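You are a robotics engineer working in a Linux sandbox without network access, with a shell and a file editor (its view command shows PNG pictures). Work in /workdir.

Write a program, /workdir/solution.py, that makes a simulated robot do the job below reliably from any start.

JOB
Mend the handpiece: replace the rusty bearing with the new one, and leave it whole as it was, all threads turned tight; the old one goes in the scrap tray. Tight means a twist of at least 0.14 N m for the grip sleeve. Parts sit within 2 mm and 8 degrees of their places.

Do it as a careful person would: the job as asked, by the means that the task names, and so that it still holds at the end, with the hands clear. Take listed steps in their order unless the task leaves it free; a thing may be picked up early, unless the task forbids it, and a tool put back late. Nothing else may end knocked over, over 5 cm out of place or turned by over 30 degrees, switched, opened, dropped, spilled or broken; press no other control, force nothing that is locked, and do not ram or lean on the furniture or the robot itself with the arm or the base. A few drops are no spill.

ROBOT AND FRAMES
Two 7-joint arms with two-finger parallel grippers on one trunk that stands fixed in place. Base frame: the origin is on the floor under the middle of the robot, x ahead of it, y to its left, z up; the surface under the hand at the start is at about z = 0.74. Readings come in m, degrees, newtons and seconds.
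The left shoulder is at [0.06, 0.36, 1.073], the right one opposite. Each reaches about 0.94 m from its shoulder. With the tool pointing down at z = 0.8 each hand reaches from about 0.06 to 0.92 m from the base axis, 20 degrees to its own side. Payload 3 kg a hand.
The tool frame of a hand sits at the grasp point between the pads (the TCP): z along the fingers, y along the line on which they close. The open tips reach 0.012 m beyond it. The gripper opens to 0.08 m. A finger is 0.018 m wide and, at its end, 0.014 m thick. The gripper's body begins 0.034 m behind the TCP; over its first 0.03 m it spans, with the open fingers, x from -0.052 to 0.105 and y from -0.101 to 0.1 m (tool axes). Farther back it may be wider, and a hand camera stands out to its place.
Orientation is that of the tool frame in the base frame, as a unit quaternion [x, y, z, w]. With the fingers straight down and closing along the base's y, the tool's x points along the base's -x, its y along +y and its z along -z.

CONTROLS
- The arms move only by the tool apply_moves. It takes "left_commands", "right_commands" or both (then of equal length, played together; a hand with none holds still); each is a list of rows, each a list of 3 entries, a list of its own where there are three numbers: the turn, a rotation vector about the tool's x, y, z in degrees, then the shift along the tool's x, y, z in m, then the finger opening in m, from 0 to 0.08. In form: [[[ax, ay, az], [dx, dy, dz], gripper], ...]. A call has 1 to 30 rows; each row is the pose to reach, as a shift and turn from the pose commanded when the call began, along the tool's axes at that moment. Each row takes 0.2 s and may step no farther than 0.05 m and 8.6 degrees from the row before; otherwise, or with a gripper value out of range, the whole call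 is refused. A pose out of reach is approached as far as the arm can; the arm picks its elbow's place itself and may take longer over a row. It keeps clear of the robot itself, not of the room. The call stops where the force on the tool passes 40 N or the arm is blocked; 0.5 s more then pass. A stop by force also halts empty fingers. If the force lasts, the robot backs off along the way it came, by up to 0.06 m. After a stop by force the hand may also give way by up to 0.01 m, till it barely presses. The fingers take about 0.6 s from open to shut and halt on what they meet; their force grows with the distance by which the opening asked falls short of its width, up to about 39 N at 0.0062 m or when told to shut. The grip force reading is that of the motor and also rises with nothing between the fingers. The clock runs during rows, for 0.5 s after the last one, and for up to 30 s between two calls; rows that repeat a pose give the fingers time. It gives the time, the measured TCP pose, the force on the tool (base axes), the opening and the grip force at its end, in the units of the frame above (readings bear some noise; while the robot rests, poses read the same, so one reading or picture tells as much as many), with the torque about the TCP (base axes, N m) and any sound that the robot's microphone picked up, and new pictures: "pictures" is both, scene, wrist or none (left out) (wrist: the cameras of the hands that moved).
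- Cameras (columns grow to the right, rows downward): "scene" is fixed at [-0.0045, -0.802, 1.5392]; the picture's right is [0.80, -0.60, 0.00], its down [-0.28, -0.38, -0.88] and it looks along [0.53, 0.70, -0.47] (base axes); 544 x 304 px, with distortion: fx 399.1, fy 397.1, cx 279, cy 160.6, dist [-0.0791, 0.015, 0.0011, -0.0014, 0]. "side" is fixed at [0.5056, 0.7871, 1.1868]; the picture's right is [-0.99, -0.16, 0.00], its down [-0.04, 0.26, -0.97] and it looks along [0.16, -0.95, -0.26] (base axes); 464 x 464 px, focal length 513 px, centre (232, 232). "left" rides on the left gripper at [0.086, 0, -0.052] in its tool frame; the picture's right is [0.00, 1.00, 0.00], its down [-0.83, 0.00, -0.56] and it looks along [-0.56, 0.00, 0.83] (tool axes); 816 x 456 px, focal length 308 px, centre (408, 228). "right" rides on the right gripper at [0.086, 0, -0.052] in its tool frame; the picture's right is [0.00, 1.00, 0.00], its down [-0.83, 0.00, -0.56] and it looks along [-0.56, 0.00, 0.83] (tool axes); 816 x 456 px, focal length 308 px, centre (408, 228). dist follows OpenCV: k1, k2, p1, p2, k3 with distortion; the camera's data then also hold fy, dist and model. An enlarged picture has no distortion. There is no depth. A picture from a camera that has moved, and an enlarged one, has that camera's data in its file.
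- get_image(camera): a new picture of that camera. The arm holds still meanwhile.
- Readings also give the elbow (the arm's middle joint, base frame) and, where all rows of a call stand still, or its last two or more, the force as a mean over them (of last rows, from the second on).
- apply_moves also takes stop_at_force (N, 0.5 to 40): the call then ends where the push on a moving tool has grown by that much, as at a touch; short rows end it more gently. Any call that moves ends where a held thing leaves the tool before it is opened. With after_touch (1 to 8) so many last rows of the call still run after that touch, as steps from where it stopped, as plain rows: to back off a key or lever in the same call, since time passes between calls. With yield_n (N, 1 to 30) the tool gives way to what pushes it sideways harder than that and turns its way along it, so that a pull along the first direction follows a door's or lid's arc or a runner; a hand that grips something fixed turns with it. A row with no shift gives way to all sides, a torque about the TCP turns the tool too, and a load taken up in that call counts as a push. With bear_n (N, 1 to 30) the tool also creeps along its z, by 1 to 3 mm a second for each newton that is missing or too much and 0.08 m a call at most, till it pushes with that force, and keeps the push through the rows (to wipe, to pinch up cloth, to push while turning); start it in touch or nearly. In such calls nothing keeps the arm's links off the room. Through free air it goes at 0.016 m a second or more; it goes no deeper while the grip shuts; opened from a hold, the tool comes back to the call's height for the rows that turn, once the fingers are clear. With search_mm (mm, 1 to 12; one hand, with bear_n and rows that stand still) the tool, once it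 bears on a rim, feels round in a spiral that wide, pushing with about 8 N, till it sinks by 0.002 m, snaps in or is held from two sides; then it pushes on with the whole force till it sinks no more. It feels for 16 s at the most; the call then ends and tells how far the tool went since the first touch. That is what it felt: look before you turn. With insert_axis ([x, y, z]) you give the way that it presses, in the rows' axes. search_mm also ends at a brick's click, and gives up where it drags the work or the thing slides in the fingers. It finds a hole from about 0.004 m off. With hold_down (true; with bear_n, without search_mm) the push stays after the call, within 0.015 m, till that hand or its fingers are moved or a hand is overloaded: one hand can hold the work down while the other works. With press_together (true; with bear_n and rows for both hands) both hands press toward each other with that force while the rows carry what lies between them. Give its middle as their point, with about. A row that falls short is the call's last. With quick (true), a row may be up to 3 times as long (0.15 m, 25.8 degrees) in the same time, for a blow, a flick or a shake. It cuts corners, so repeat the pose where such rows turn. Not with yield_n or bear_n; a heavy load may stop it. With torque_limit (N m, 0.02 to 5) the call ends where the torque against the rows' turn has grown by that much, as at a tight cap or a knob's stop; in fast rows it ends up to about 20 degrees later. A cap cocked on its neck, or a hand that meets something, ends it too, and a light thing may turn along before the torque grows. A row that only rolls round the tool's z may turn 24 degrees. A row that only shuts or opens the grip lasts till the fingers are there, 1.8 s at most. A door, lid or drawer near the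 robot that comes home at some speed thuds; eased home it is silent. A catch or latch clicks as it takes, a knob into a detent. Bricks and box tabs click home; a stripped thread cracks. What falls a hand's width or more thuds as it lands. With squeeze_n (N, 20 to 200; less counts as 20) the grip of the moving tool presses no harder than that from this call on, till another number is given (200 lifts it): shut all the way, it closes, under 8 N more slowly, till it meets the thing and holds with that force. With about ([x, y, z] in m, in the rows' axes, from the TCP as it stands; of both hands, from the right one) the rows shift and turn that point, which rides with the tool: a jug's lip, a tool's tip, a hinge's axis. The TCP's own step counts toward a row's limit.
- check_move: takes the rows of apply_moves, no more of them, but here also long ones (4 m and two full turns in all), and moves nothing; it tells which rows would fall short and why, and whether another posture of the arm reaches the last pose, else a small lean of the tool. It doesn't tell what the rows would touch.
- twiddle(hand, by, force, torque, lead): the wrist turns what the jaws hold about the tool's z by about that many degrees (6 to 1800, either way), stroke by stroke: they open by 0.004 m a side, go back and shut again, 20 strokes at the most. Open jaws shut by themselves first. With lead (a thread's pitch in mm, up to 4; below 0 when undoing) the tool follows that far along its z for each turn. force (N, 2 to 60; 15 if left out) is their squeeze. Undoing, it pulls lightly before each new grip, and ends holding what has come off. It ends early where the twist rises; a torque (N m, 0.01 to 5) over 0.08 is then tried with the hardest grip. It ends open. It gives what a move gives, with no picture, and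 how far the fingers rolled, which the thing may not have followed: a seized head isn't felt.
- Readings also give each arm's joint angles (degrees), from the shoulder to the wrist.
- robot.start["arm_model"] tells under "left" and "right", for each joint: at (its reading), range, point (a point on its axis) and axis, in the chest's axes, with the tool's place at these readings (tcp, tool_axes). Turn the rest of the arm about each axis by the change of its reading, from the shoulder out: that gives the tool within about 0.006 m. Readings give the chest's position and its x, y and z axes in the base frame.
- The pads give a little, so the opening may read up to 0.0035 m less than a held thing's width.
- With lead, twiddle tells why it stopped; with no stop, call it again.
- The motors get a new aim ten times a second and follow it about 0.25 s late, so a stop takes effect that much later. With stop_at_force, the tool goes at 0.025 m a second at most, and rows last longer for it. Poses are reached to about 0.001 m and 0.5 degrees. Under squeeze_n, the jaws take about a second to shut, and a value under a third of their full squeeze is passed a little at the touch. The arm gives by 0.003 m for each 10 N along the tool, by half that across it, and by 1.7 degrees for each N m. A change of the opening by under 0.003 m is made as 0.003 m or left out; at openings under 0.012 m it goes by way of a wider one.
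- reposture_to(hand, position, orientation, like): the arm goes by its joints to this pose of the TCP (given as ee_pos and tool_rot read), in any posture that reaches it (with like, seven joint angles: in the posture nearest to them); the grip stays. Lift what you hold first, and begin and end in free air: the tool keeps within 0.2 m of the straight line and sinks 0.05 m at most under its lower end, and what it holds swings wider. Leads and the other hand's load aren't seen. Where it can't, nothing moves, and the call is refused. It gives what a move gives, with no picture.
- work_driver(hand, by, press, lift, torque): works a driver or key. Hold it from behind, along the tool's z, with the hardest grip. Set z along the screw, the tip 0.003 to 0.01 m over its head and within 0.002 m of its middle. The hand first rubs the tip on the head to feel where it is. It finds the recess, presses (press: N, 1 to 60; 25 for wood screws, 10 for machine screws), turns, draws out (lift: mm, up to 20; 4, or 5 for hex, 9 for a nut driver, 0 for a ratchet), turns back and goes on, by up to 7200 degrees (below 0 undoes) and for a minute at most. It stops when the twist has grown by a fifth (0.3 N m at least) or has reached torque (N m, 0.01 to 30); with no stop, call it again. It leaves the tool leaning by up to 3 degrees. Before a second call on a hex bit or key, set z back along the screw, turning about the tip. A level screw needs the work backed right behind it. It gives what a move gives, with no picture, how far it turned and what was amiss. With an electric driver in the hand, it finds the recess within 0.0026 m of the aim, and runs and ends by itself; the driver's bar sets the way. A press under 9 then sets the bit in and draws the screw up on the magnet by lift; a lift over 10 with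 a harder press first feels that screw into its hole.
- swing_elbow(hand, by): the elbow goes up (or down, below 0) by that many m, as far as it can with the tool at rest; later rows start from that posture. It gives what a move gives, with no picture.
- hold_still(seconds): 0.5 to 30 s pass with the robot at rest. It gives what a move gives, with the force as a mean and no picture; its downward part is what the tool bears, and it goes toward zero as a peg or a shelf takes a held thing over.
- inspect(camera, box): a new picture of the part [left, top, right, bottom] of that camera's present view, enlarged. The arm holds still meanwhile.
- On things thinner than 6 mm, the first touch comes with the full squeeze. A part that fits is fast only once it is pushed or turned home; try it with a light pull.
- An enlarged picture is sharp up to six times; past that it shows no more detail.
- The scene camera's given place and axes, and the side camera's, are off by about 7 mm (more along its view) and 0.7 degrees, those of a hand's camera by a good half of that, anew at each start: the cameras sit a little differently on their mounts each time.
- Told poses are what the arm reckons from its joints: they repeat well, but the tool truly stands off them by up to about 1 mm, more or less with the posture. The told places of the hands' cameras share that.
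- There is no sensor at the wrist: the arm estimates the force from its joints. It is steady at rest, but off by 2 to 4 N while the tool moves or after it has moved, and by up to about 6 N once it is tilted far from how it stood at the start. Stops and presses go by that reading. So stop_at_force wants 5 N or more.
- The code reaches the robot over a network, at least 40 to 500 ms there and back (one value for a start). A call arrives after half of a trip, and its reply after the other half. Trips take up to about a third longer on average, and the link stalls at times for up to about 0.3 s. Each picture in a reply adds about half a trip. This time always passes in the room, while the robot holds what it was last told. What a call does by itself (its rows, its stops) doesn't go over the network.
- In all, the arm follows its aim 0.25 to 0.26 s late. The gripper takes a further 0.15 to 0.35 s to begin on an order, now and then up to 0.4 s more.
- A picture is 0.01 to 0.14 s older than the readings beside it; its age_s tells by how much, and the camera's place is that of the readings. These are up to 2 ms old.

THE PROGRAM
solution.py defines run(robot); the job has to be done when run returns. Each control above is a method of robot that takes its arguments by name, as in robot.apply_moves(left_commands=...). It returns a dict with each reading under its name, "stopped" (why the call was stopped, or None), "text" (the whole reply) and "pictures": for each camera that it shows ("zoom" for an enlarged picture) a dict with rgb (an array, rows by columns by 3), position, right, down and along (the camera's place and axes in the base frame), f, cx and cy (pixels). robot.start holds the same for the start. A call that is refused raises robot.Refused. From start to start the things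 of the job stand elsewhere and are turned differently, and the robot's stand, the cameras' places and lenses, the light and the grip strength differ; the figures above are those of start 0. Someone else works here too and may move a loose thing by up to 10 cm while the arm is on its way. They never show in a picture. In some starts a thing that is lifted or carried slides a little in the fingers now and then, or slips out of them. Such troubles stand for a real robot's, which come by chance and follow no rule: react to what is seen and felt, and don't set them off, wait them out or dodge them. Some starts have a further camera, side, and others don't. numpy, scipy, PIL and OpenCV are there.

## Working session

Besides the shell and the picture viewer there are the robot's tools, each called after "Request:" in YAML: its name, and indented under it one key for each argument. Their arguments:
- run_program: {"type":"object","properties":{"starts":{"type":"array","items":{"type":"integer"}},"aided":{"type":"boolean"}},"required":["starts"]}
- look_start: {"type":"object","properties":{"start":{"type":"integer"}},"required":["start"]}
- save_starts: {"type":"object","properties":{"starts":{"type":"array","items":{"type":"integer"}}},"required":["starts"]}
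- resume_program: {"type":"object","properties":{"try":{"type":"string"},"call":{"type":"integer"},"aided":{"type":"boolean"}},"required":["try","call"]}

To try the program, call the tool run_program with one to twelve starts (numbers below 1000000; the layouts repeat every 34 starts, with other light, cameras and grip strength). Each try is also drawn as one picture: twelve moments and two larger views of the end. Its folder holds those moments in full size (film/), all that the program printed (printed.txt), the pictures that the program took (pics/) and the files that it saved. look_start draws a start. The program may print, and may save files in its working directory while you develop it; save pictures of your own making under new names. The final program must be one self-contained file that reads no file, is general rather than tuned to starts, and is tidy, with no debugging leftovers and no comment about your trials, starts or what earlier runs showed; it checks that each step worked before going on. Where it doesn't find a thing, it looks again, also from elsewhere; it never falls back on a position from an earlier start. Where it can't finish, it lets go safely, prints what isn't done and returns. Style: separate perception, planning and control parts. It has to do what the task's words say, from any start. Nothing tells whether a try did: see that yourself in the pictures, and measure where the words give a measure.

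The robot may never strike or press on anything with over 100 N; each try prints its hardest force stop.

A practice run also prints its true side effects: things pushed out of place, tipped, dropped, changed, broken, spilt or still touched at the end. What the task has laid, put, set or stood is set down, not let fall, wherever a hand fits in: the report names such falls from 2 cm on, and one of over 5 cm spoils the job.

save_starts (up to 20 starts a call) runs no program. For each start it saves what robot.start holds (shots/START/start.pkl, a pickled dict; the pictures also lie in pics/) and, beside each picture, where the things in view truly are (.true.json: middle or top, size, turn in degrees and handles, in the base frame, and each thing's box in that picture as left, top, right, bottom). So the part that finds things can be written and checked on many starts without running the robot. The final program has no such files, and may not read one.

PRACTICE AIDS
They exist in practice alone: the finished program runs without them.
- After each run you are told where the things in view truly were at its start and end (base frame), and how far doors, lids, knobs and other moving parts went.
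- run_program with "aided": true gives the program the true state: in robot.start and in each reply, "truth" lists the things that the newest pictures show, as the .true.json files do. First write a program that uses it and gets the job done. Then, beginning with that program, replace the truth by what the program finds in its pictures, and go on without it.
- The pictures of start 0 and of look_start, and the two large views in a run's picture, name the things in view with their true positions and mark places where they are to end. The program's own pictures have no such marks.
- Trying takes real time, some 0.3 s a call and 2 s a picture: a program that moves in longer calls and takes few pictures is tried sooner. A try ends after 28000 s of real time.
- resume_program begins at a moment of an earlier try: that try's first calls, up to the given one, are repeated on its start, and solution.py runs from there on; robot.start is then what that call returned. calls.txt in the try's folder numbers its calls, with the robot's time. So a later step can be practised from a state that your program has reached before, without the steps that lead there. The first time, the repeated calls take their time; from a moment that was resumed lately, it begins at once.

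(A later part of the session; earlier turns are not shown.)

```bash
cd /workdir && cat dev/src/60_job.py
```

```text
# ======================================================================================
# The job
# ======================================================================================

TILTS = (0, 8, -8, 15, -15, 22, -22, 28, 34)
RING_TILT = 30.0
SURE = 0.45             # support from which a fitted shape is believed
SEAT_TOLERANCE = 0.0012
TIGHTENING_TORQUE = 0.3
ATTEMPTS = 4


class Job:
    def __init__(self, robot):
        self.robot = robot
        self.arms = [Arm(robot, side) for side in ('left', 'right')]
        self.worker = self.arm = None       # the arm that works at the handpiece, and the one now in use
        self.bench = self.axis = self.post = None
        self.seen_seat = {}                 # the height at which each part was seen in the whole handpiece

    # Getting to know the table

    def retire(self, arm):
        arm.travel(Stance(np.array([0.35, 0.45 * arm.limb.sign, 1.2]), arm.stance.azimuth))

    def use(self, arm):
        """Make an arm the one in use, with the other out of its way."""
        if arm is not self.arm:
            self.retire(next(other for other in self.arms if other is not arm))
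            self.arm = arm

    def look_around(self, place, rolls=(90, 0, -90, -180)):
        """Pictures from high over a place, or from as near to it as the arm gets."""
        shoulder = self.arm.limb.shoulder
        outward = at_height(place - shoulder, 0)
        lookout = at_height(shoulder + unit(outward) * np.clip(norm(outward), 0.4, 0.68), 1.12)
        views = []
        for roll in rolls:
            self.arm.travel(Stance(lookout, self.arm.limb.azimuth_at(lookout, roll)))
            self.arm.check_mount()
            views.append(self.arm.look())
        return views

    def nearest_arm(self, place):
        return min(self.arms, key=lambda arm: norm(arm.limb.shoulder - place))

    def seek(self, name, finder, views, centre):
        """Apply a finder to the pictures, adding some from other places until it finds its thing."""
        for offset in ((0, 0.2, 0), (0, -0.2, 0), (-0.2, 0, 0), None):
            found = finder(views)
            if found is not None:
                return found
            if offset is not None:
                self.use(self.nearest_arm(centre + offset))
                views += self.look_around(centre + offset)
        raise Trouble(f'the {name} is nowhere to be seen')

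    def survey(self):
        ahead = np.array([0.7, 0, TABLE_Z])
        views = [arm.view_of(self.robot.start['pictures'][arm.side]) for arm in self.arms]
        plate = self.seek('fixture', lambda seen: find_rectangle(seen, ahead, 0.5, is_blue, PLATE_SIZE), views, ahead)
        self.worker = self.nearest_arm(plate.p)
        self.use(self.worker)
        views += self.look_around(plate.p)
        tray, block = (self.seek(name, lambda seen: find_rectangle(seen, plate.p, 0.5, test, size), views, plate.p)
                       for name, test, size in (('tray', is_red, TRAY_SIZE), ('bur block', is_wood, BLOCK_SIZE)))
        self.bench = Bench(plate, find_card(views, plate.p), tray, block, TopView(views, plate.p, 0.36, 3 * MM))
        self.find_axis()
        if not self.identify(NEW_BEARING, find_small_things(views, plate.p, 0.35)):
            self.search(NEW_BEARING, plate.p)

    def find_axis(self):
        """Place the spindle by the nose cone, seen from three sides."""
        self.use(self.worker)
        arm, cone, views = self.arm, Pose(at_height(self.bench.plate.p, CONE.seat)), []
        for roll in (-170, -85, 0):
            arm.travel(Stance(at_height(cone.p, 0.95), arm.limb.azimuth_at(cone.p, roll)))
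            view = arm.zoom(cone.place(CONE.shape.middle), 0.065)
            fit = locate_on_level(CONE.shape, view, cone, 0.012)
            if fit.support > SURE:
                cone = fit.pose
                views.append(view)
        if len(views) < 2:
            raise Trouble('the handpiece cannot be made out on its fixture')
        self.axis = at_height(cone.p + refine_shape(CONE.shape, views, cone, [0.002] * 3, [0, 0, 0]).pose.p, 0) / 2
        self.bench.plate = Pose(at_height(self.axis, TABLE_Z), self.bench.plate.R)
        self.post = self.stance_at_handpiece(LOWEST_TCP_OVER_SPINDLE, [0], swing=45)

    # Choosing stances

    def stance_at_handpiece(self, z, tilts, swing=0.0):
        limb = self.worker.limb
        candidates = stances_over(limb, at_height(self.axis, z), tilts, limb.azimuth_at(self.axis, 0), swing)
        stance = choose_stance(limb, candidates, SLEEVE.opening, self.bench.obstacles(handpiece=False),
                               lambda stance: [stance.swung(angle, self.axis) for angle in {-swing, 0, swing}])
        if stance is None:
            raise Trouble('there is no room for the hand at the handpiece')
        return stance

    def stance_at(self, arm, place, tilts, part, without=None):
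        candidates = stances_over(arm.limb, place, tilts, arm.limb.azimuth_at(place, 0))
        return choose_stance(arm.limb, candidates, part.opening, self.bench.obstacles(without=without or part))

    # Looking

    def height_on_handpiece(self, part, lowest, highest):
        """The height of a part's foot on the spindle, or None if it is not seen there."""
        self.use(self.worker)
        self.arm.set_jaws(part.opening)
        self.arm.travel(self.post.at_height(max(part.seat + part.shape.length + 0.03, 0.895)))
        middle = at_height(self.axis, (lowest + highest + part.shape.length) / 2)
        view = self.arm.zoom(middle, part.width + 0.8 * (highest - lowest + part.shape.length))
        fit = locate_on_axis(SUNK_BUR if part is BUR else part.shape, view, self.axis, lowest, highest)
        return fit.pose.p[2] if fit.support > 0.3 else None

    def is_seated(self, part):
        height = self.height_on_handpiece(part, part.seat - 0.003, part.seat + 0.012)
        original = self.seen_seat[RUSTY_BEARING if part is NEW_BEARING else part]
        return height is not None and abs(height - original) < SEAT_TOLERANCE * (2 if part is SPRING else 1)

    def sees_standing(self, part, guess, reach):
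        """Look for a part that stands on the table, and note where it is."""
        view = self.arm.zoom(guess.place(part.shape.middle), 2 * reach + part.width + part.shape.length)
        fit = locate_on_level(part.shape, view, guess, reach)
        if fit.support > SURE:
            self.bench.loose[part] = fit.pose
        return fit.support > SURE

    def hover_to_see(self, place):
        """Bring the camera of the arm in use within good sight of a place on the table."""
        limb = self.arm.limb
        outward = at_height(place - limb.shoulder, 0)
        over = at_height(limb.shoulder + unit(outward) * min(norm(outward), 0.75), TRAVEL_Z)
        candidates = stances_over(limb, over, [0], limb.azimuth_at(over, 0))
        stance = choose_stance(limb, candidates, self.arm.opening, self.bench.obstacles())
        self.arm.travel(stance or candidates[0].at_height(1.05))

    def identify(self, part, places):
        """Look closely at the places, one by one, until the part is found at one of them."""
        taken = [pose.p for other, pose in self.bench.loose.items() if other is not part]
        for place in [place for place in places if all(norm(place - other) > 0.015 for other in taken)][:5]:
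            self.hover_to_see(place)
            if self.sees_standing(part, Pose(at_height(place, TABLE_Z)), 0.012):
                return True
        return False

    def search(self, part, near):
        self.hover_to_see(near)
        if self.identify(part, find_small_things([self.arm.look()], near, 0.15)):
            return
        if not self.identify(part, find_small_things(self.look_around(near), near, 0.4)):
            raise Trouble(f'the {part.name} is nowhere to be seen')

    def check_hold(self):
        """See how the part now sits in the fingers."""
        arm, hold = self.arm, self.arm.hold
        if not arm.grips(hold.part):
            raise Trouble(f'the {hold.part.name} is no longer in the fingers')
        shape = hold.part.shape
        view = arm.zoom((arm.pose @ hold.pose).place(shape.middle), 0.008 + hold.part.width + shape.length)
        found, support = locate_in_fingers(view, hold)
        if support < 0.3:
            raise Trouble(f'the {hold.part.name} cannot be made out in the fingers')
        arm.hold = found
        return found

    # Taking and putting

    def grip(self, part, stance, foot):
        self.arm.set_jaws(part.opening)
        self.arm.settle(stance, 0.0005)
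        self.arm.set_jaws(0.0)
        if not self.arm.grips(part):
            raise Trouble(f'the fingers did not close on the {part.name}')
        self.arm.hold = Hold(part, stance.pose.local(foot), stance.tilt)
        self.bench.loose.pop(part, None)

    def let_go(self):
        self.arm.set_jaws(self.arm.hold.part.opening)
        self.arm.hold = None

    def carrying_to(self, azimuth, foot):
        """The stance in which the held part stands upright with its foot at a place."""
        hold = self.arm.hold
        return Stance(foot, azimuth, hold.tilt).bringing(hold.foot, foot)

    def pick_up(self, part, arms=None):
        """Take a part that stands on the table, with the first of the arms that can get at it."""
        for _ in range(ATTEMPTS):
            place = self.bench.loose[part].p
            options = ((arm, self.stance_at(arm, place + part.grip * UP, TILTS, part)) for arm in arms or [self.arm])
            arm, stance = next(((arm, stance) for arm, stance in options if stance), (None, None))
            if stance is None:
                raise Trouble(f'the {part.name} is out of reach')
            self.use(arm)
            arm.set_jaws(part.opening)
            arm.travel(stance.at_height(TABLE_Z + part.shape.length + 0.03))
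            if self.sees_standing(part, self.bench.loose[part], 0.006):
                foot = self.bench.loose[part].p
                self.grip(part, above_surface(replace(stance, p=foot + part.grip * UP), TABLE_Z), foot)
                arm.move(arm.stance.raised(0.02), speed=0.01)
                return
            self.search(part, place)
        raise Trouble(f'the {part.name} is not where it was seen')

    def set_down(self, takers):
        """Stand the held part on a bare spot where the given arms can take it with the fingers upright."""
        arm, part = self.arm, self.arm.hold.part
        for spot in self.bench.free_spots(part, self.axis):
            place = spot + part.grip * UP
            stances = [self.stance_at(arm, place, [arm.hold.tilt], part)]
            stances += [self.stance_at(taker, place, [0], part) for taker in takers]
            if all(stance and clearance(limb, stance, part.opening, self.bench.obstacles(part)) >= AMPLE_CLEARANCE
                   for limb, stance in zip([arm.limb] + [taker.limb for taker in takers], stances)):
                break
        else:
            raise Trouble(f'there is no room to set the {part.name} down')
        arm.travel(self.carrying_to(stances[0].azimuth, spot + 0.04 * UP))
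        self.check_hold()
        stance = above_surface(self.carrying_to(stances[0].azimuth, spot - 0.0005 * UP), TABLE_Z - 0.001)
        arm.move(stance.raised(0.004), speed=0.015)
        arm.feel_down(stance.raised(-0.001), 3)
        arm.relax()
        self.let_go()
        self.bench.loose[part] = Pose(spot)
        arm.move(stance.at_height(TABLE_Z + part.shape.length + 0.03), speed=0.01)
        if not self.sees_standing(part, Pose(spot), 0.005):
            raise Trouble(f'the {part.name} does not stand where it was put')

    def find_again(self, name, test, size):
        """Look at the tray or the block from above, as it may have been moved."""
        known = getattr(self.bench, name)
        self.hover_to_see(known.p)
        found = self.seek(name, lambda seen: find_rectangle(seen, known.p, 0.25, test, size), [self.arm.look()], known.p)
        setattr(self.bench, name, found)
        return found

    def stance_at_block(self, tilts):
        place = self.bench.block.place(HOLE_PLACES[1]) + (BUR.grip - HOLE_DEPTH) * UP
        stance = self.stance_at(self.worker, place, tilts, BUR)
        if stance is None:
            raise Trouble('the bur block is out of reach')
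        return stance

    def stow_bur(self):
        """Stand the held bur in the middle hole of its block."""
        arm = self.arm
        self.find_again('block', is_wood, BLOCK_SIZE)
        azimuth = self.stance_at_block([arm.hold.tilt]).azimuth
        hole = self.bench.block.place(HOLE_PLACES[1])
        arm.travel(self.carrying_to(azimuth, hole + 0.02 * UP))
        self.check_hold()
        fit = locate_holes(arm.zoom(hole, 0.05), self.bench.block)
        if fit.support < SURE:
            raise Trouble('the holes of the bur block cannot be made out')
        self.bench.block = fit.pose
        hole = aim = fit.pose.place(HOLE_PLACES[1])
        for _ in range(8):
            arm.settle(self.carrying_to(azimuth, aim + 0.003 * UP))
            if arm.feel_down(self.carrying_to(azimuth, aim - 0.004 * UP), 3.5, 0.001):
                break
            view = arm.zoom(hole, 0.04)
            tip = view.tool.place(locate_in_fingers(view, arm.hold)[0].foot)
            rim = locate_holes(view, self.bench.block).pose.place(HOLE_PLACES[1])
            aim = at_height(view.tool.place(arm.hold.foot), hole[2]) + rim - view.on_level(view.project(tip), hole[2])
            arm.move(arm.stance.raised(0.005))
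        else:
            raise Trouble('the bur does not go into its hole')
        arm.feel_down(self.carrying_to(azimuth, aim - HOLE_DEPTH * UP), 3.5, 0.003)
        arm.relax()
        self.let_go()
        self.bench.loose[BUR] = Pose(hole - HOLE_DEPTH * UP)
        arm.move(arm.stance.raised(0.035), speed=0.01)
        if not self.sees_bur_in_block():
            raise Trouble('the bur does not stand in its block')

    def sees_bur_in_block(self):
        guess = Pose(self.bench.loose[BUR].p)
        fit = locate_on_level(SUNK_BUR, self.arm.zoom(guess.p + 0.035 * UP, 0.045), guess, 0.005, lean=3)
        if fit.support > SURE:
            self.bench.loose[BUR] = fit.pose
        return fit.support > SURE

    def fetch_bur(self):
        stance = self.stance_at_block(TILTS)
        self.use(self.worker)
        self.arm.set_jaws(BUR.opening)
        self.arm.travel(stance.raised(0.035))
        if not self.sees_bur_in_block():
            raise Trouble('the bur is not in its block')
        bur = self.bench.loose[BUR]
        head = bur.place(BUR.grip * UP)
        self.grip(BUR, replace(stance, p=head), head - BUR.grip * UP)
        self.arm.move(self.arm.stance.raised(0.025), speed=0.005)

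    def scrap(self):
        """Lay the held bearing on the floor of the tray."""
        arm, part = self.arm, self.arm.hold.part
        tray = self.find_again('tray', is_red, TRAY_SIZE)
        spots = tray.place(sorted(lattice(span(0.02, 0.01), span(0.01, 0.01), [0]), key=norm))
        candidates = [stance for tilt in TILTS for spot in spots for stance in stances_over(
            arm.limb, at_height(spot, TRAY_FLOOR + part.grip), [tilt], arm.limb.azimuth_at(spot, 0))]
        stance = choose_stance(arm.limb, candidates, part.width, self.bench.obstacles())
        if stance is None:
            raise Trouble('the tray is out of reach')
        spot = at_height(stance.p, TRAY_FLOOR)
        arm.travel(stance.raised(0.05))
        hold = self.check_hold()
        rise = part.shape.radius * abs(np.sin(np.radians(stance.tilt - hold.tilt)))
        stance = above_surface(stance.bringing(hold.foot, spot + rise * UP), TRAY_FLOOR)
        arm.move(stance.raised(0.005), speed=0.015)
        arm.move(stance, speed=0.002, free=False)
        arm.set_jaws(part.width + 0.005)
        arm.hold = None
        arm.move(stance.raised(0.05), speed=0.01)
        if locate_on_level(part.shape, arm.zoom(spot, 0.06), Pose(spot), 0.015).support < 0.3:
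            raise Trouble('the rusty bearing is not seen in the tray')

    # Work at the handpiece

    def ring_stance(self, z, swing=0.0):
        """The tilted stance in which the fingertips' lowest edge lies across the spindle at a height."""
        stance = self.stance_at_handpiece(z + 0.015, [RING_TILT], swing)
        return stance.bringing(tip_edge(RING_TILT), at_height(self.axis, z))

    def wring_off(self, part, foot_z):
        arm = self.arm
        stance = self.post.at_height(max(foot_z + part.grip, LOWEST_TCP_OVER_SPINDLE))
        self.grip(part, stance, at_height(self.axis, foot_z))
        clear_z = stance.p[2] + SPINDLE_TOP - foot_z + 0.003
        arm.wring(stance, self.axis, 40, clear_z, 0.000035)
        for _ in range(3):
            if arm.pose.p[2] < clear_z - 0.002:
                arm.wring(stance, self.axis, 40, arm.aim.p[2] + 0.004, 0.000035)

    def take_off(self, part):
        """Take a part off the handpiece and lift it clear."""
        arm, foot = self.arm, at_height(self.axis, part.seat)
        stance = self.post.at_height(part.seat + part.grip)
        if part is BUR:
            stance = self.stance_at_handpiece(stance.p[2], [self.stance_at_block(TILTS).tilt])
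        if part is RUSTY_BEARING:
            stance = self.ring_stance(part.seat - 0.002, swing=24)
            self.grip(part, stance.bringing(tip_edge(RING_TILT), at_height(self.axis, part.seat - 0.002)
                                            - MM * towards(stance.azimuth)), foot)
            arm.wring(arm.stance, self.axis, 24, arm.aim.p[2] + 0.022, 0.00004)
            arm.relax()
            self.let_go()
            height = self.height_on_handpiece(part, part.seat - 0.002, part.seat + 0.026)
            if height is None or height + part.grip < LOWEST_TCP_OVER_SPINDLE - 0.001:
                raise Trouble('the rusty bearing has not come up the spindle')
            self.wring_off(part, height)
        elif part is FRONT_BEARING:
            self.wring_off(part, part.seat)
        else:
            self.grip(part, stance, foot)
            if part is SLEEVE and not any('come off' in (arm.twiddle(by=-1800, lead=-1.0) or '') for _ in range(4)):
                raise Trouble('the grip sleeve does not come off its thread')
            stance = arm.stance
            arm.move(stance.raised(0.02), speed=0.002, free=False)
        arm.move(arm.stance.at_height(max(part.mouth, SPINDLE_TOP) + part.grip + 0.01), speed=0.008)
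        self.check_hold()

    def enter(self, part):
        """Bring the held part over the spindle and start it on.  Returns the stance with its foot at the seat."""
        arm = self.arm
        azimuth = self.post.azimuth
        if abs(arm.hold.tilt) > 4:
            azimuth = self.stance_at_handpiece(part.seat + part.grip, [arm.hold.tilt]).azimuth
        tight = part in (NEW_BEARING, FRONT_BEARING)
        for attempt in range(7):
            over = at_height(self.axis, max(part.mouth, SPINDLE_TOP) + 0.006)
            arm.travel(self.carrying_to(azimuth, over))
            self.check_hold()
            over += (attempt > 1) * MM * towards(azimuth + 180 * attempt + 90 * (attempt // 4))
            arm.settle(self.carrying_to(azimuth, over))
            seated = self.carrying_to(azimuth, at_height(over, part.seat))
            stance_for = lambda foot_z: seated.raised(foot_z - part.seat)
            if tight:
                arm.move(stance_for(SPINDLE_TOP + 0.001), speed=0.003)
                arm.wring(seated, self.axis, 40, stance_for(SPINDLE_TOP - 0.009).p[2], 0.00002)
                if arm.pose.p[2] < stance_for(SPINDLE_TOP - 0.002).p[2]:
                    return seated
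            elif arm.feel_down(stance_for(max(min(part.mouth, SPINDLE_TOP) - 0.005, part.seat + 0.006)), 6, 0.002):
                return seated
            arm.move(stance_for(over[2]), speed=0.005)
        raise Trouble(f'the {part.name} does not go onto the spindle')

    def press_bearing_home(self):
        arm = self.arm
        arm_z = arm.pose.p[2] + 0.008
        stance = self.ring_stance(NEW_BEARING.seat + NEW_BEARING.shape.length)
        arm.travel(stance.at_height(SPINDLE_TOP + 0.02))
        arm.set_jaws(0.0095)
        arm.settle(stance.at_height(SPINDLE_TOP + 0.02))
        arm.move(stance.at_height(max(stance.p[2], arm_z) + 0.004), speed=0.008)
        arm.feel_down(stance.raised(-0.003), 30, 0.003)
        arm.move(stance.raised(0.02), speed=0.006)

    def put_on(self, part):
        arm = self.arm
        seated = self.enter(part)
        if part is NEW_BEARING:
            arm.wring(seated, self.axis, 40, LOWEST_TCP_OVER_SPINDLE, 0.000035)
        elif part is FRONT_BEARING:
            arm.wring(seated, self.axis, 40, seated.p[2] - 0.007, 0.00003)
        elif part is SLEEVE:
            arm.feel_down(seated, 5, 0.003)
            if not any('torque asked' in (arm.twiddle(by=1800, lead=1.0, torque=TIGHTENING_TORQUE) or '')
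                       for _ in range(4)):
                raise Trouble('the grip sleeve does not come tight')
        elif part in (CONE, BUR):
            arm.feel_down(seated.raised(-0.005), 32 if part is CONE else 22, 0.002, until_sound=True)
        else:
            arm.feel_down(seated.at_height(max(seated.p[2], LOWEST_TCP_OVER_SPINDLE)), 4, 0.004)
        arm.relax()
        self.let_go()
        if part is NEW_BEARING:
            self.press_bearing_home()
        if not self.is_seated(part):
            raise Trouble(f'the {part.name} is not home')

    # The steps

    def remove(self, part):
        self.seen_seat[part] = self.height_on_handpiece(part, part.seat - 0.003, part.seat + 0.003) or part.seat
        self.take_off(part)
        if part is BUR:
            self.stow_bur()
        elif part is RUSTY_BEARING:
            self.scrap()
        else:
            self.set_down([])

    def refit(self, part):
        if part is BUR:
            self.fetch_bur()
        else:
            self.pick_up(part, [self.worker] + [arm for arm in self.arms if arm is not self.worker])
            if self.arm is not self.worker or abs(self.arm.hold.tilt) > 4:
                self.set_down([self.worker])
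                self.pick_up(part, [self.worker])
        self.put_on(part)

    def run(self):
        self.survey()
        for part in (BUR, CONE, SLEEVE, FRONT_BEARING, SPRING, SPACER, RUSTY_BEARING):
            self.remove(part)
        for part in (NEW_BEARING, SPACER, SPRING, FRONT_BEARING, SLEEVE, CONE, BUR):
            self.refit(part)
        self.retire(self.arm)


def run(robot):
    try:
        Job(robot).run()
    except Trouble as trouble:
        print('not done:', trouble)
```

```bash
cd /workdir && ls; ls runs | tail -12; cat last.sh; ls runs/029_start0 | head -20; cat runs/029_start0/printed.txt | head -150
```

```text
dev
last.sh
mont.py
ov.py
pics
runs
shots
solution.py
start0
v
026_start22
026_start8
027_start0
028_start0
028_start16
029_start0
029_start1
029_start16
029_start22
030_start22
031_start22
032_start22
#!/bin/bash
R=$(ls -d /workdir/runs/* | tail -1); echo $R; cat $R/printed.txt | cut -c1-${1:-220}
calls.txt
film
film.png
o001.jpg
o001.pkl
o002.jpg
o002.pkl
o003.jpg
o003.pkl
o004.jpg
o004.pkl
o005.jpg
o005.pkl
o006.jpg
o006.pkl
o007.jpg
o007.pkl
o008.jpg
o008.pkl
o009.jpg
   0.0 c0    fit o001 wire sup 0.91 seen 1.00 at [0.5174 0.2387 1.1434] lean 180.0 
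   0.0 c0    fit o002 wire sup 0.92 seen 1.00 at [ 0.6495 -0.2217  1.1651] lean 180.0 
   0.0 c0 > survey 
  21.9 c11      fit o003 nose cone sup 0.96 seen 1.00 at [0.691  0.0692 0.863 ] lean 0.0 err [ 1.  -0.8 -0.5] tilt 0
  25.9 c13      fit o004 nose cone sup 0.96 seen 1.00 at [0.6908 0.0704 0.863 ] lean 0.0 err [ 0.8  0.4 -0.5] tilt 0
  29.7 c15      fit o005 nose cone sup 0.94 seen 1.00 at [0.6898 0.07   0.863 ] lean 0.0 err [-0.2  0.  -0.5] tilt 0
  29.7 c15    find_axis  [0.6901 0.0698 0.    ] mount [0.0029 0.0002 0.0006] 0.91
  32.6 c17     fit o006 rusty bearing sup 0.86 seen 1.00 at [ 0.5974 -0.0315  0.74  ] lean 0.0 err [-0.6  0.5  0.5] tilt 0
  32.6 c17 > remove bur
  37.6 c20     fit o007 bur sup 0.69 seen 1.00 at [0.6902 0.0701 0.8675] lean 0.6 err [ 0.1 -0.2 -0.1] tilt 0
  37.6 c20  > take_off bur
  42.7 c23     grip bur p [0.6899 0.0696 0.9103] lag -0.1 w 0.0049 q7 0 tilt 0
  45.6 c24     ! ['heard: pop']
  46.7 c26       fit o008 bur sup 0.77 seen 0.72 at [0.6901 0.0692 0.899 ] lean 0.6 err [-0.1 -0.6 -0.6] tilt 0
  46.7 c26     check_hold  foot [-0.3 -0.1 43.3] tilt 0.6
  46.7 c26  > stow_bur 
  46.7 c26   > find_again 
  51.7 c30       fit o009 bur sup 0.84 seen 0.73 at [0.7697 0.2701 0.7791] lean 0.2 err [ 0.7  0.1 -0.5] tilt 1
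  51.7 c30     check_hold  foot [-0.3 -0.1 44.1] tilt 0.7
  51.7 c31      fit o010 wire sup 0.86 seen 1.00 at [0.7697 0.2699 0.74  ] lean 0.0 
  62.5 c40     feel_down  True to 0.8001 p [0.7697 0.2699 0.7998] lag -0.3 w 0.0049
  66.9 c44     feel_down  True to 0.7891 p [0.7701 0.2697 0.7892] lag 1.1 w 0.0049
  71.5 c48      fit o011 bur sup 0.68 seen 1.00 at [0.7724 0.2698 0.745 ] lean 0.7 err [1.3 0.1 0.4] tilt 4
  71.5 c48 > remove nose cone
  77.6 c51     fit o012 nose cone sup 0.92 seen 1.00 at [0.6897 0.0702 0.8631] lean 0.2 err [-0.3  0.2 -0.4] tilt 0
  77.6 c51  > take_off nose cone
  81.0 c53     grip nose cone p [0.6901 0.0696 0.8762] lag -0.8 w 0.0217 q7 5 tilt 0
  83.9 c54     ! ['heard: pop']
  85.0 c56       fit o013 nose cone sup 0.90 seen 0.67 at [0.6906 0.0702 0.8916] lean 0.1 err [ 0.7  0.2 -0.9] tilt 0
  85.0 c56     check_hold  foot [ 0.  -0.  13.5] tilt 0.0
  85.0 c56  > set_down 
  91.4 c58       fit o014 nose cone sup 0.96 seen 0.70 at [0.7644 0.147  0.7794] lean 0.2 err [-0.6 -0.1 -0.1] tilt 0
  91.4 c58     check_hold  foot [ 0.  -0.  13.5] tilt -0.0
  97.7 c63     feel_down  False to 0.7520 p [0.7643 0.1471 0.753 ] lag 2.1 w 0.0217
 102.2 c67      fit o015 nose cone sup 0.97 seen 1.00 at [0.7656 0.1476 0.74  ] lean 0.0 err [0.6 0.6 0.5] tilt 0
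 102.2 c67 > remove grip sleeve
 109.7 c70     fit o016 grip sleeve sup 0.68 seen 1.00 at [0.6897 0.0699 0.8148] lean 0.3 err [-0.3 -0.2 -0.2] tilt 0
 109.7 c70  > take_off grip sleeve
 114.5 c73     grip grip sleeve p [0.6903 0.0693 0.8505] lag 0.0 w 0.0241 q7 6 tilt 0
 187.4 c74     ! ['fingers rolled: -841.0']
 219.0 c75     ! ['fingers rolled: -360.0', 'stopped: it has come off its thread and is still held']
 224.0 c78       fit o017 grip sleeve sup 0.67 seen 0.85 at [0.6906 0.0698 0.8914] lean 0.5 err [ 0.7 -0.  -0.6] tilt 1
 224.0 c78     check_hold  foot [ 0.  -0.1 36. ] tilt -0.0
 224.0 c78  > set_down 
 230.2 c80       fit o018 grip sleeve sup 0.70 seen 0.85 at [0.6149 0.1469 0.7795] lean 0.4 err [ 1.  -0.3 -0.5] tilt 1
 230.2 c80     check_hold  foot [ 0.1 -0.2 36. ] tilt -0.1
 236.3 c85     feel_down  False to 0.7745 p [0.614  0.1468 0.7758] lag 2.2 w 0.0240
 240.9 c89      fit o019 grip sleeve sup 0.67 seen 1.00 at [0.614  0.1474 0.74  ] lean 0.0 err [0.  0.4 0. ] tilt 0
 240.9 c89 > remove front bearing
 246.3 c92     fit o020 front bearing sup 0.74 seen 1.00 at [0.6901 0.0702 0.8544] lean 0.5 err [ 0.1  0.2 -0.5] tilt 0
 246.3 c92  > take_off front bearing
 249.6 c94     grip front bearing p [0.6903 0.0696 0.8677] lag -0.4 w 0.0130 q7 0 tilt 0
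 276.6 c98     wring  p [0.6904 0.0696 0.8979] lag -0.1 w 0.0129
 277.5 c100       fit o021 front bearing sup 0.85 seen 0.70 at [0.6908 0.07   0.8916] lean 0.2 err [ 0.8 -1.  -0.4] tilt 0
 277.5 c100     check_hold  foot [ 0.  -0.1 13.5] tilt -0.2
 277.5 c100  > set_down 
 281.8 c102       fit o022 front bearing sup 0.87 seen 0.70 at [0.5845 0.0722 0.7797] lean 0.1 err [ 0.5  0.2 -0.2] tilt 0
 281.8 c102     check_hold  foot [ 0.  -0.1 13.5] tilt -0.3
 287.8 c107     feel_down  False to 0.7520 p [0.5839 0.0719 0.7529] lag 1.9 w 0.0129
 292.0 c111      fit o023 front bearing sup 0.84 seen 1.00 at [0.5835 0.0715 0.74  ] lean 0.0 err [-0.5 -0.5  0. ] tilt 0
 292.0 c111 > remove spring
 297.8 c114     fit o024 spring sup 0.74 seen 1.00 at [0.6901 0.0698 0.8441] lean 0.0 err [ 0.1 -0.2 -1. ] tilt 0
 297.8 c114  > take_off spring
 301.2 c116     grip spring p [0.69   0.07   0.8579] lag -0.4 w 0.0104 q7 1 tilt 0
 305.6 c119       fit o025 spring sup 0.84 seen 0.79 at [0.69   0.0697 0.8922] lean 0.5 err [-0.  -0.3  0.2] tilt 0
 305.6 c119     check_hold  foot [ 0.  -0.1 13.2] tilt -0.3
 305.6 c119  > set_down 
 311.2 c121       fit o026 spring sup 0.77 seen 0.79 at [0.6896 0.1762 0.7794] lean 0.6 err [ 0.6  0.2 -0.6] tilt 0
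 311.2 c121     check_hold  foot [ 0.1 -0.1 13.5] tilt -0.5
 317.6 c126     feel_down  False to 0.7520 p [0.6888 0.1769 0.7531] lag 1.9 w 0.0104
 321.6 c130      fit o027 spring sup 0.75 seen 1.00 at [0.69  0.178 0.74 ] lean 0.0 err [ 1.   1.  -0.1] tilt 0
 321.6 c130 > remove spacer
 328.6 c133     fit o028 spacer sup 0.75 seen 1.00 at [0.6897 0.0702 0.8328] lean 0.2 err [-0.3  0.2 -0.2] tilt 0
 328.6 c133  > take_off spacer
 333.1 c136     grip spacer p [0.6901 0.0697 0.8493] lag -0.2 w 0.0104 q7 0 tilt 0
 337.7 c139       fit o029 spacer sup 0.89 seen 0.59 at [0.6901 0.0699 0.8916] lean 0.2 err [ 0.1 -0.2 -0.4] tilt 0
 337.7 c139     check_hold  foot [ 0.  -0.1 16.6] tilt -0.1
 337.7 c139  > set_down 
 341.5 c141       fit o030 spacer sup 0.90 seen 0.59 at [0.5549 0.0269 0.7796] lean 0.0 err [ 0.9 -0.1 -0.4] tilt 0
 341.5 c141     check_hold  foot [ 0.  -0.  16.6] tilt -0.2
 347.6 c146     feel_down  False to 0.7551 p [0.554  0.027  0.7564] lag 2.3 w 0.0104
 351.7 c150      fit o031 spacer sup 0.86 seen 1.00 at [0.554  0.0277 0.74  ] lean 0.0 err [ 0.   0.7 -0. ] tilt 0
 351.7 c150 > remove rusty bearing
 357.9 c153     fit o032 rusty bearing sup 0.73 seen 1.00 at [0.6896 0.0701 0.826 ] lean 0.5 err [-0.3  0.1  0.5] tilt 0
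 357.9 c153  > take_off rusty bearing
 368.1 c158     grip rusty bearing p [0.6896 0.0694 0.8384] lag -0.4 w 0.0157 q7 43 tilt 30
 384.7 c161     wring  p [0.6893 0.0695 0.8582] lag -2.6 w 0.0149
 391.4 c165      fit o033 rusty bearing sup 0.79 seen 1.00 at [0.6897 0.0699 0.8451] lean 0.5 err [-0.3 -0.2 -0.4] tilt 0
 394.8 c167     grip rusty bearing p [0.69   0.0697 0.8583] lag -0.3 w 0.0156 q7 1 tilt 0
 431.0 c173     wring  p [0.69   0.0694 0.8986] lag 0.1 w 0.0148
 431.9 c175       fit o034 rusty bearing sup 0.90 seen 0.72 at [0.6907 0.0697 0.8911] lean 0.5 err [ 0.7 -0.3 -0.4] tilt 0
 431.9 c175     check_hold  foot [ 0.  -0.  13.9] tilt -0.6
 431.9 c175  > scrap 
 431.9 c175   > find_again 
 442.4 c179       fit o035 rusty bearing sup 0.91 seen 0.71 at [ 0.7067 -0.1249  0.7939] lean 9.0 err [ 0.1  0.2 -0.6] tilt 8
 442.4 c179     check_hold  foot [ 0.1 -0.  13.9] tilt -0.6
 449.0 c184      fit o036 rusty bearing sup 0.89 seen 1.00 at [ 0.7043 -0.1244  0.744 ] lean 0.0 err [ 0.3 -0.4  0.5] tilt 0
 449.0 c184 > refit new bearing
 449.0 c184  > pick_up new bearing
 460.2 c188      fit o037 rusty bearing sup 0.86 seen 1.00 at [ 0.5976 -0.0321  0.74  ] lean 0.0 err [-0.4 -0.1  0.5] tilt 0
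 463.4 c190     grip new bearing p [ 0.5977 -0.0315  0.753 ] lag -0.5 w 0.0148 q7 27 tilt 0
 464.7 c191  > put_on new bearing
 468.4 c193       fit o038 rusty bearing sup 0.95 seen 0.70 at [0.6905 0.0699 0.8884] lean 0.4 err [-0.5 -0.1 -0.1] tilt 0
 468.4 c193     check_hold  foot [ 0.  -0.  12.8] tilt -0.4
 490.2 c199     wring  p [0.6903 0.0696 0.8878] lag 2.0 w 0.0148
 521.9 c204     wring  p [0.6902 0.0695 0.8525] lag 4.0 w 0.0148
 524.9 c206   > press_bearing_home 
 546.3 c222      feel_down  False to 0.8449 p [0.6909 0.07   0.8472] lag 18.5 w 0.0097
 553.9 c226       fit o039 rusty bearing sup 0.76 seen 1.00 at [0.6896 0.0702 0.8264] lean 1.4 err [-0.3  0.1 -0.1] tilt 1
 553.9 c226     is_seated new bearing True
 553.9 c226 > refit spacer
 553.9 c226  > pick_up spacer
 560.2 c229      fit o040 spacer sup 0.89 seen 1.00 at [0.554  0.0273 0.74  ] lean 0.0 err [ 0.   0.3 -0. ] tilt 0
 563.5 c231     grip spacer p [0.554  0.0276 0.7563] lag -0.2 w 0.0104 q7 8 tilt 0
 564.8 c232  > put_on spacer
 568.6 c234       fit o041 spacer sup 0.89 seen 0.58 at [0.6908 0.0701 0.8882] lean 0.3 err [ 0.8  0.1 -0.8] tilt 0
 568.6 c234     check_hold  foot [ 0.  -0.1 16.5] tilt -0.2
 576.5 c241     feel_down  True to 0.8935 p [0.6897 0.0699 0.8919] lag -0.4 w 0.0104
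 588.7 c252     feel_down  True to 0.8495 p [0.6899 0.0697 0.8493] lag 1.0 w 0.0104
 593.0 c256       fit o042 spacer sup 0.76 seen 1.00 at [0.6897 0.0699 0.8331] lean 0.1 err [-0.3 -0.1  0.1] tilt 0
 593.0 c256     is_seated spacer True
 593.0 c256 > refit spring
 593.0 c256  > pick_up spring
 599.7 c259      fit o043 spring sup 0.82 seen 1.00 at [0.6887 0.1764 0.74  ] lean 0.0 err [-0.3 -0.6 -0.1] tilt 0
 604.1 c262     grip spring p [0.6886 0.1764 0.7542] lag 0.1 w 0.0110 q7 52 tilt 8
 605.4 c263  > set_down 
 609.7 c265       fit o044 spring sup 0.67 seen 0.85 at [0.6892 0.1768 0.7801] lean 0.6 err [ 0.2 -1.2  0.1] tilt 0
 609.7 c265     check_hold  foot [-1.9  0.  13.9] tilt 7.2
 616.2 c270     feel_down  False to 0.7525 p [0.6888 0.1768 0.7542] lag 2.6 w 0.0110
 620.3 c274      fit o045 spring sup 0.79 seen 1.00 at [0.6892 0.1772 0.74  ] lean 0.0 err [-0.8 -0.8 -0.1] tilt 0
 620.3 c274  > pick_up spring
 629.5 c277      fit o046 spring sup 0.67 seen 1.00 at [0.6903 0.1787 0.74  ] lean 0.0 err [ 0.3  0.7 -0.1] tilt 0
 636.7 c282     grip spring p [0.6904 0.1786 0.7533] lag -0.3 w 0.0107 q7 -88 tilt 0
 638.0 c283  > put_on spring
 643.1 c285       fit o047 spring sup 0.81 seen 0.78 at [0.6907 0.0699 0.8887] lean 0.8 err [-1.2  0.9  0.7] tilt 0
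 643.1 c285     check_hold  foot [ 0.1  0.  11.9] tilt -0.8
 650.3 c291     feel_down  False to 0.8889 p [0.6908 0.0697 0.8946] lag 4.7 w 0.0104
 652.6 c294       fit o048 spring sup 0.82 seen 0.78 at [0.6907 0.0696 0.8872] lean 0.8 err [-1.2  0.6  0.2] tilt 0
 652.6 c294     check_hold  foot [ 0.1 -0.1 11.8] tilt -1.3
 659.7 c300     feel_down  False to 0.8888 p [0.6901 0.0695 0.8947] lag 4.9 w 0.0104
 661.9 c303       fit o049 spring sup 0.84 seen 0.78 at [0.6905 0.0697 0.8879] lean 0.4 err [-1.5  0.6 -0.1] tilt 0
 661.9 c303     check_hold  foot [ 0.1 -0.1 11.8] tilt -1.7
 670.1 c310     feel_down  True to 0.8888 p [0.6887 0.0705 0.8882] lag 0.3 w 0.0104
 678.9 c318     feel_down  True to 0.8568 p [0.6887 0.0705 0.8572] lag 1.3 w 0.0104
 682.8 c322       fit o050 spring sup 0.65 seen 1.00 at [0.6901 0.0698 0.8441] lean 0.0 err [ 0.1 -0.2 -1. ] tilt 0
 682.8 c322     is_seated spring True
 682.8 c322 > refit front bearing
 682.8 c322  > pick_up front bearing
 688.6 c325      fit o051 front bearing sup 0.86 seen 1.00 at [0.5836 0.0719 0.74  ] lean 0.0 err [-0.4 -0.1  0. ] tilt 0
 694.4 c329     grip front bearing p [0.5837 0.0719 0.7531] lag 0.1 w 0.0129 q7 43 tilt 0
```

View /workdir/start0/pics/000_side.png

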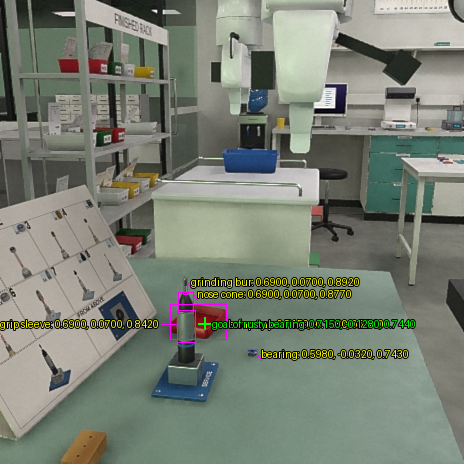

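```bash
cd /workdir && sed -n '150,260p' runs/029_start0/printed.txt | cut -c1-170; echo; tail -25 runs/029_start16/printed.txt | cut -c1-200; echo; tail -22 runs/029_start1/printed.txt | cut -c1-200
```

```text
 694.4 c329     grip front bearing p [0.5837 0.0719 0.7531] lag 0.1 w 0.0129 q7 43 tilt 0
 695.7 c330  > put_on front bearing
 699.6 c332       fit o052 front bearing sup 0.89 seen 0.70 at [0.6906 0.0698 0.8866] lean 0.5 err [ 0.6 -0.2 -0.3] tilt 0
 699.6 c332     check_hold  foot [ 0.  -0.  13.6] tilt -0.3
 721.5 c338     wring  p [0.6901 0.0697 0.8876] lag 1.0 w 0.0129
 748.4 c342     wring  p [0.6904 0.0696 0.8677] lag 6.1 w 0.0129
 752.1 c346       fit o053 front bearing sup 0.73 seen 1.00 at [0.6905 0.0698 0.8544] lean 0.5 err [ 0.5 -0.2 -0.6] tilt 0
 752.1 c346     is_seated front bearing True
 752.1 c346 > refit grip sleeve
 752.1 c346  > pick_up grip sleeve
 757.1 c349      fit o054 grip sleeve sup 0.69 seen 1.00 at [0.614  0.1474 0.74  ] lean 0.0 err [-0.   0.4  0. ] tilt 0
 761.9 c352     grip grip sleeve p [0.6143 0.1475 0.7755] lag 0.0 w 0.0240 q7 -4 tilt 0
 763.1 c353  > put_on grip sleeve
 766.4 c355       fit o055 grip sleeve sup 0.66 seen 0.85 at [0.6901 0.0698 0.8875] lean 0.5 err [ 0.4 -0.2 -0.5] tilt 1
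 766.4 c355     check_hold  foot [ 0.3 -0.1 35.8] tilt -0.6
 800.9 c386     feel_down  True to 0.8638 p [0.6903 0.07   0.8637] lag -0.2 w 0.0240
 806.5 c391     feel_down  False to 0.8508 p [0.69   0.0696 0.8537] lag 4.8 w 0.0240
 879.9 c392     ! ['fingers rolled: 1069.0', 'stopped: the twist at the wrist rose to the torque asked for']
 888.2 c396       fit o056 grip sleeve sup 0.70 seen 1.00 at [0.6897 0.0702 0.8152] lean 0.2 err [-0.3  0.2  0.2] tilt 0
 888.2 c396     is_seated grip sleeve True
 888.2 c396 > refit nose cone
 888.2 c396  > pick_up nose cone
 896.0 c399      fit o057 nose cone sup 0.97 seen 1.00 at [0.7657 0.1478 0.74  ] lean 0.0 err [0.7 0.8 0.5] tilt 0
 903.2 c404     grip nose cone p [0.7652 0.1477 0.7542] lag 0.1 w 0.0216 q7 -113 tilt 0
 904.5 c405  > put_on nose cone
 910.4 c407       fit o058 nose cone sup 0.95 seen 0.68 at [0.6901 0.0697 0.8879] lean 0.2 err [ 0.1 -0.3  0.4] tilt 0
 910.4 c407     check_hold  foot [-0.   0.  13.9] tilt 0.1
 929.1 c423     feel_down  True to 0.8829 p [0.69   0.0696 0.8817] lag -0.1 w 0.0216
 938.0 c431      ! ['heard: snap']
 938.0 c431     feel_down  True to 0.8719 p [0.6897 0.07   0.877 ] lag 11.2 w 0.0216
 942.1 c435       fit o059 nose cone sup 0.92 seen 1.00 at [0.6901 0.0699 0.8627] lean 0.3 err [ 0.1 -0.2 -0.8] tilt 0
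 942.1 c435     is_seated nose cone True
 942.1 c435 > refit bur
 942.1 c435  > fetch_bur 
 948.4 c438      fit o060 bur sup 0.65 seen 1.00 at [0.7697 0.2701 0.745 ] lean 1.7 err [-0.7  0.5  0.4] tilt 4
 951.9 c440     grip bur p [0.7707 0.2705 0.7877] lag 0.0 w 0.0050 q7 -3 tilt 0
 953.8 c441  > put_on bur
 957.7 c443       fit o061 bur sup 0.79 seen 0.73 at [0.6912 0.0689 0.895 ] lean 0.5 err [ 0.1  0.2 -0.6] tilt 4
 957.7 c443     check_hold  foot [-0.  -0.4 42.9] tilt 0.0
 977.7 c460     feel_down  True to 0.9199 p [0.6899 0.0701 0.9191] lag 0.2 w 0.0050
 986.7 c468      ! ['heard: snap']
 986.7 c468     feel_down  True to 0.9059 p [0.6897 0.0697 0.9105] lag 7.6 w 0.0050
 990.8 c472       fit o062 bur sup 0.72 seen 1.00 at [0.6903 0.07   0.8675] lean 0.6 err [ 0.1 -0.2 -0.1] tilt 0
 990.8 c472     is_seated bur True
 997.5 c473 END

  70.9 c51      fit o011 bur sup 0.66 seen 1.00 at [0.7703 0.2709 0.745 ] lean 1.5 err [-0.1 -0.1  0.4] tilt 3
  70.9 c51 > remove nose cone
  76.7 c54     fit o012 nose cone sup 0.91 seen 1.00 at [0.6904 0.0701 0.8627] lean 0.2 err [ 0.5  0.1 -0.8] tilt 0
  76.7 c54  > take_off nose cone
  81.0 c57     grip nose cone p [0.6902 0.0696 0.8766] lag -0.3 w 0.0218 q7 7 tilt 0
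  83.9 c58     ! ['heard: pop']
  84.9 c60       fit o013 nose cone sup 0.80 seen 0.68 at [0.6903 0.0702 0.8915] lean 0.4 err [0.4 0.2 0. ] tilt 0
  84.9 c60     check_hold  foot [ 0.  -0.  13.9] tilt -0.2
  84.9 c60  > set_down 
  88.6 c62       fit o014 nose cone sup 0.92 seen 0.68 at [0.6765 0.1754 0.7797] lean 0.3 err [ 0.5  0.3 -0.8] tilt 0
  88.6 c62     check_hold  foot [ 0.1 -0.  13.9] tilt -0.2
  94.3 c67     feel_down  False to 0.7524 p [0.6767 0.1751 0.7535] lag 2.4 w 0.0217
  98.6 c71      fit o015 nose cone sup 0.90 seen 1.00 at [0.6767 0.1757 0.74  ] lean 0.0 err [ 0.7 -0.3  0.5] tilt 0
  98.6 c71 > remove grip sleeve
 103.9 c74     fit o016 grip sleeve sup 0.65 seen 1.00 at [0.6901 0.0699 0.8152] lean 0.1 err [0.  0.  0.2] tilt 0
 103.9 c74  > take_off grip sleeve
 108.3 c77     grip grip sleeve p [0.6907 0.0694 0.8503] lag -0.2 w 0.0242 q7 7 tilt 0
 179.8 c78     ! ['fingers rolled: -841.0']
 210.7 c79     ! ['fingers rolled: -360.0', 'stopped: it has come off its thread and is still held']
 215.5 c82       fit o017 grip sleeve sup 0.71 seen 0.73 at [0.6905 0.0699 0.8915] lean 0.4 err [ 0.6 -0.  -0.5] tilt 1
 215.5 c82     check_hold  foot [-0.1  0.  35.8] tilt 0.2
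 215.5 c82  > set_down 
 224.9 c84    TROUBLE in check_hold : the grip sleeve is no longer in the fingers
not done: the grip sleeve is no longer in the fingers
 224.9 c84 END

 441.4 c193       fit o039 rusty bearing sup 0.91 seen 0.71 at [ 0.5377 -0.1437  0.78  ] lean 0.1 err [0.7 0.3 0.5] tilt 0
 441.4 c193     check_hold  foot [ 2.   0.  13.9] tilt -8.2
 446.8 c198     feel_down  False to 0.7525 p [ 0.5383 -0.1452  0.7537] lag 2.2 w 0.0148
 450.4 c202      fit o040 rusty bearing sup 0.88 seen 1.00 at [ 0.5389 -0.1446  0.74  ] lean 0.0 err [ 1.9 -0.6  0.5] tilt 0
 450.4 c202  > pick_up new bearing
 454.5 c204      fit o041 rusty bearing sup 0.18 seen 1.00 at [ 0.5423 -0.1504  0.74  ] lean 0.0 err [24.3 70.6  0.5] tilt 0
 454.5 c204   > search new bearing
 462.5 c208       fit o042 rusty bearing sup 0.84 seen 1.00 at [ 0.5143 -0.235   0.74  ] lean 0.0 err [0.3 0.  0.5] tilt 0
 470.5 c211      fit o043 rusty bearing sup 0.91 seen 1.00 at [ 0.5149 -0.235   0.74  ] lean 0.0 err [ 0.9 -0.   0.5] tilt 0
 473.3 c213     grip new bearing p [ 0.5146 -0.2353  0.7537] lag -0.3 w 0.0154 q7 -165 tilt -8
 474.5 c214  > put_on new bearing
 482.1 c217       fit o044 rusty bearing sup 0.92 seen 0.75 at [ 0.6607 -0.0699  0.8875] lean 0.1 err [0.7 0.1 0. ] tilt 0
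 482.1 c217     check_hold  foot [ 2.  -0.  13.9] tilt -8.2
 503.2 c223     wring  p [ 0.6607 -0.0704  0.8888] lag 1.7 w 0.0148
 534.2 c228     wring  p [ 0.6609 -0.07    0.8535] lag 5.0 w 0.0148
 537.0 c230   > press_bearing_home 
 555.0 c245      feel_down  False to 0.8449 p [ 0.6615 -0.0697  0.8491] lag 17.0 w 0.0103
 561.6 c249       fit o045 rusty bearing sup 0.53 seen 1.00 at [ 0.661  -0.0698  0.8271] lean 0.6 err [ 1.   0.2 -0.4] tilt 4
 561.6 c249     is_seated new bearing False
 561.6 c249   TROUBLE in put_on : the new bearing is not home
not done: the new bearing is not home
 561.6 c249 END
```

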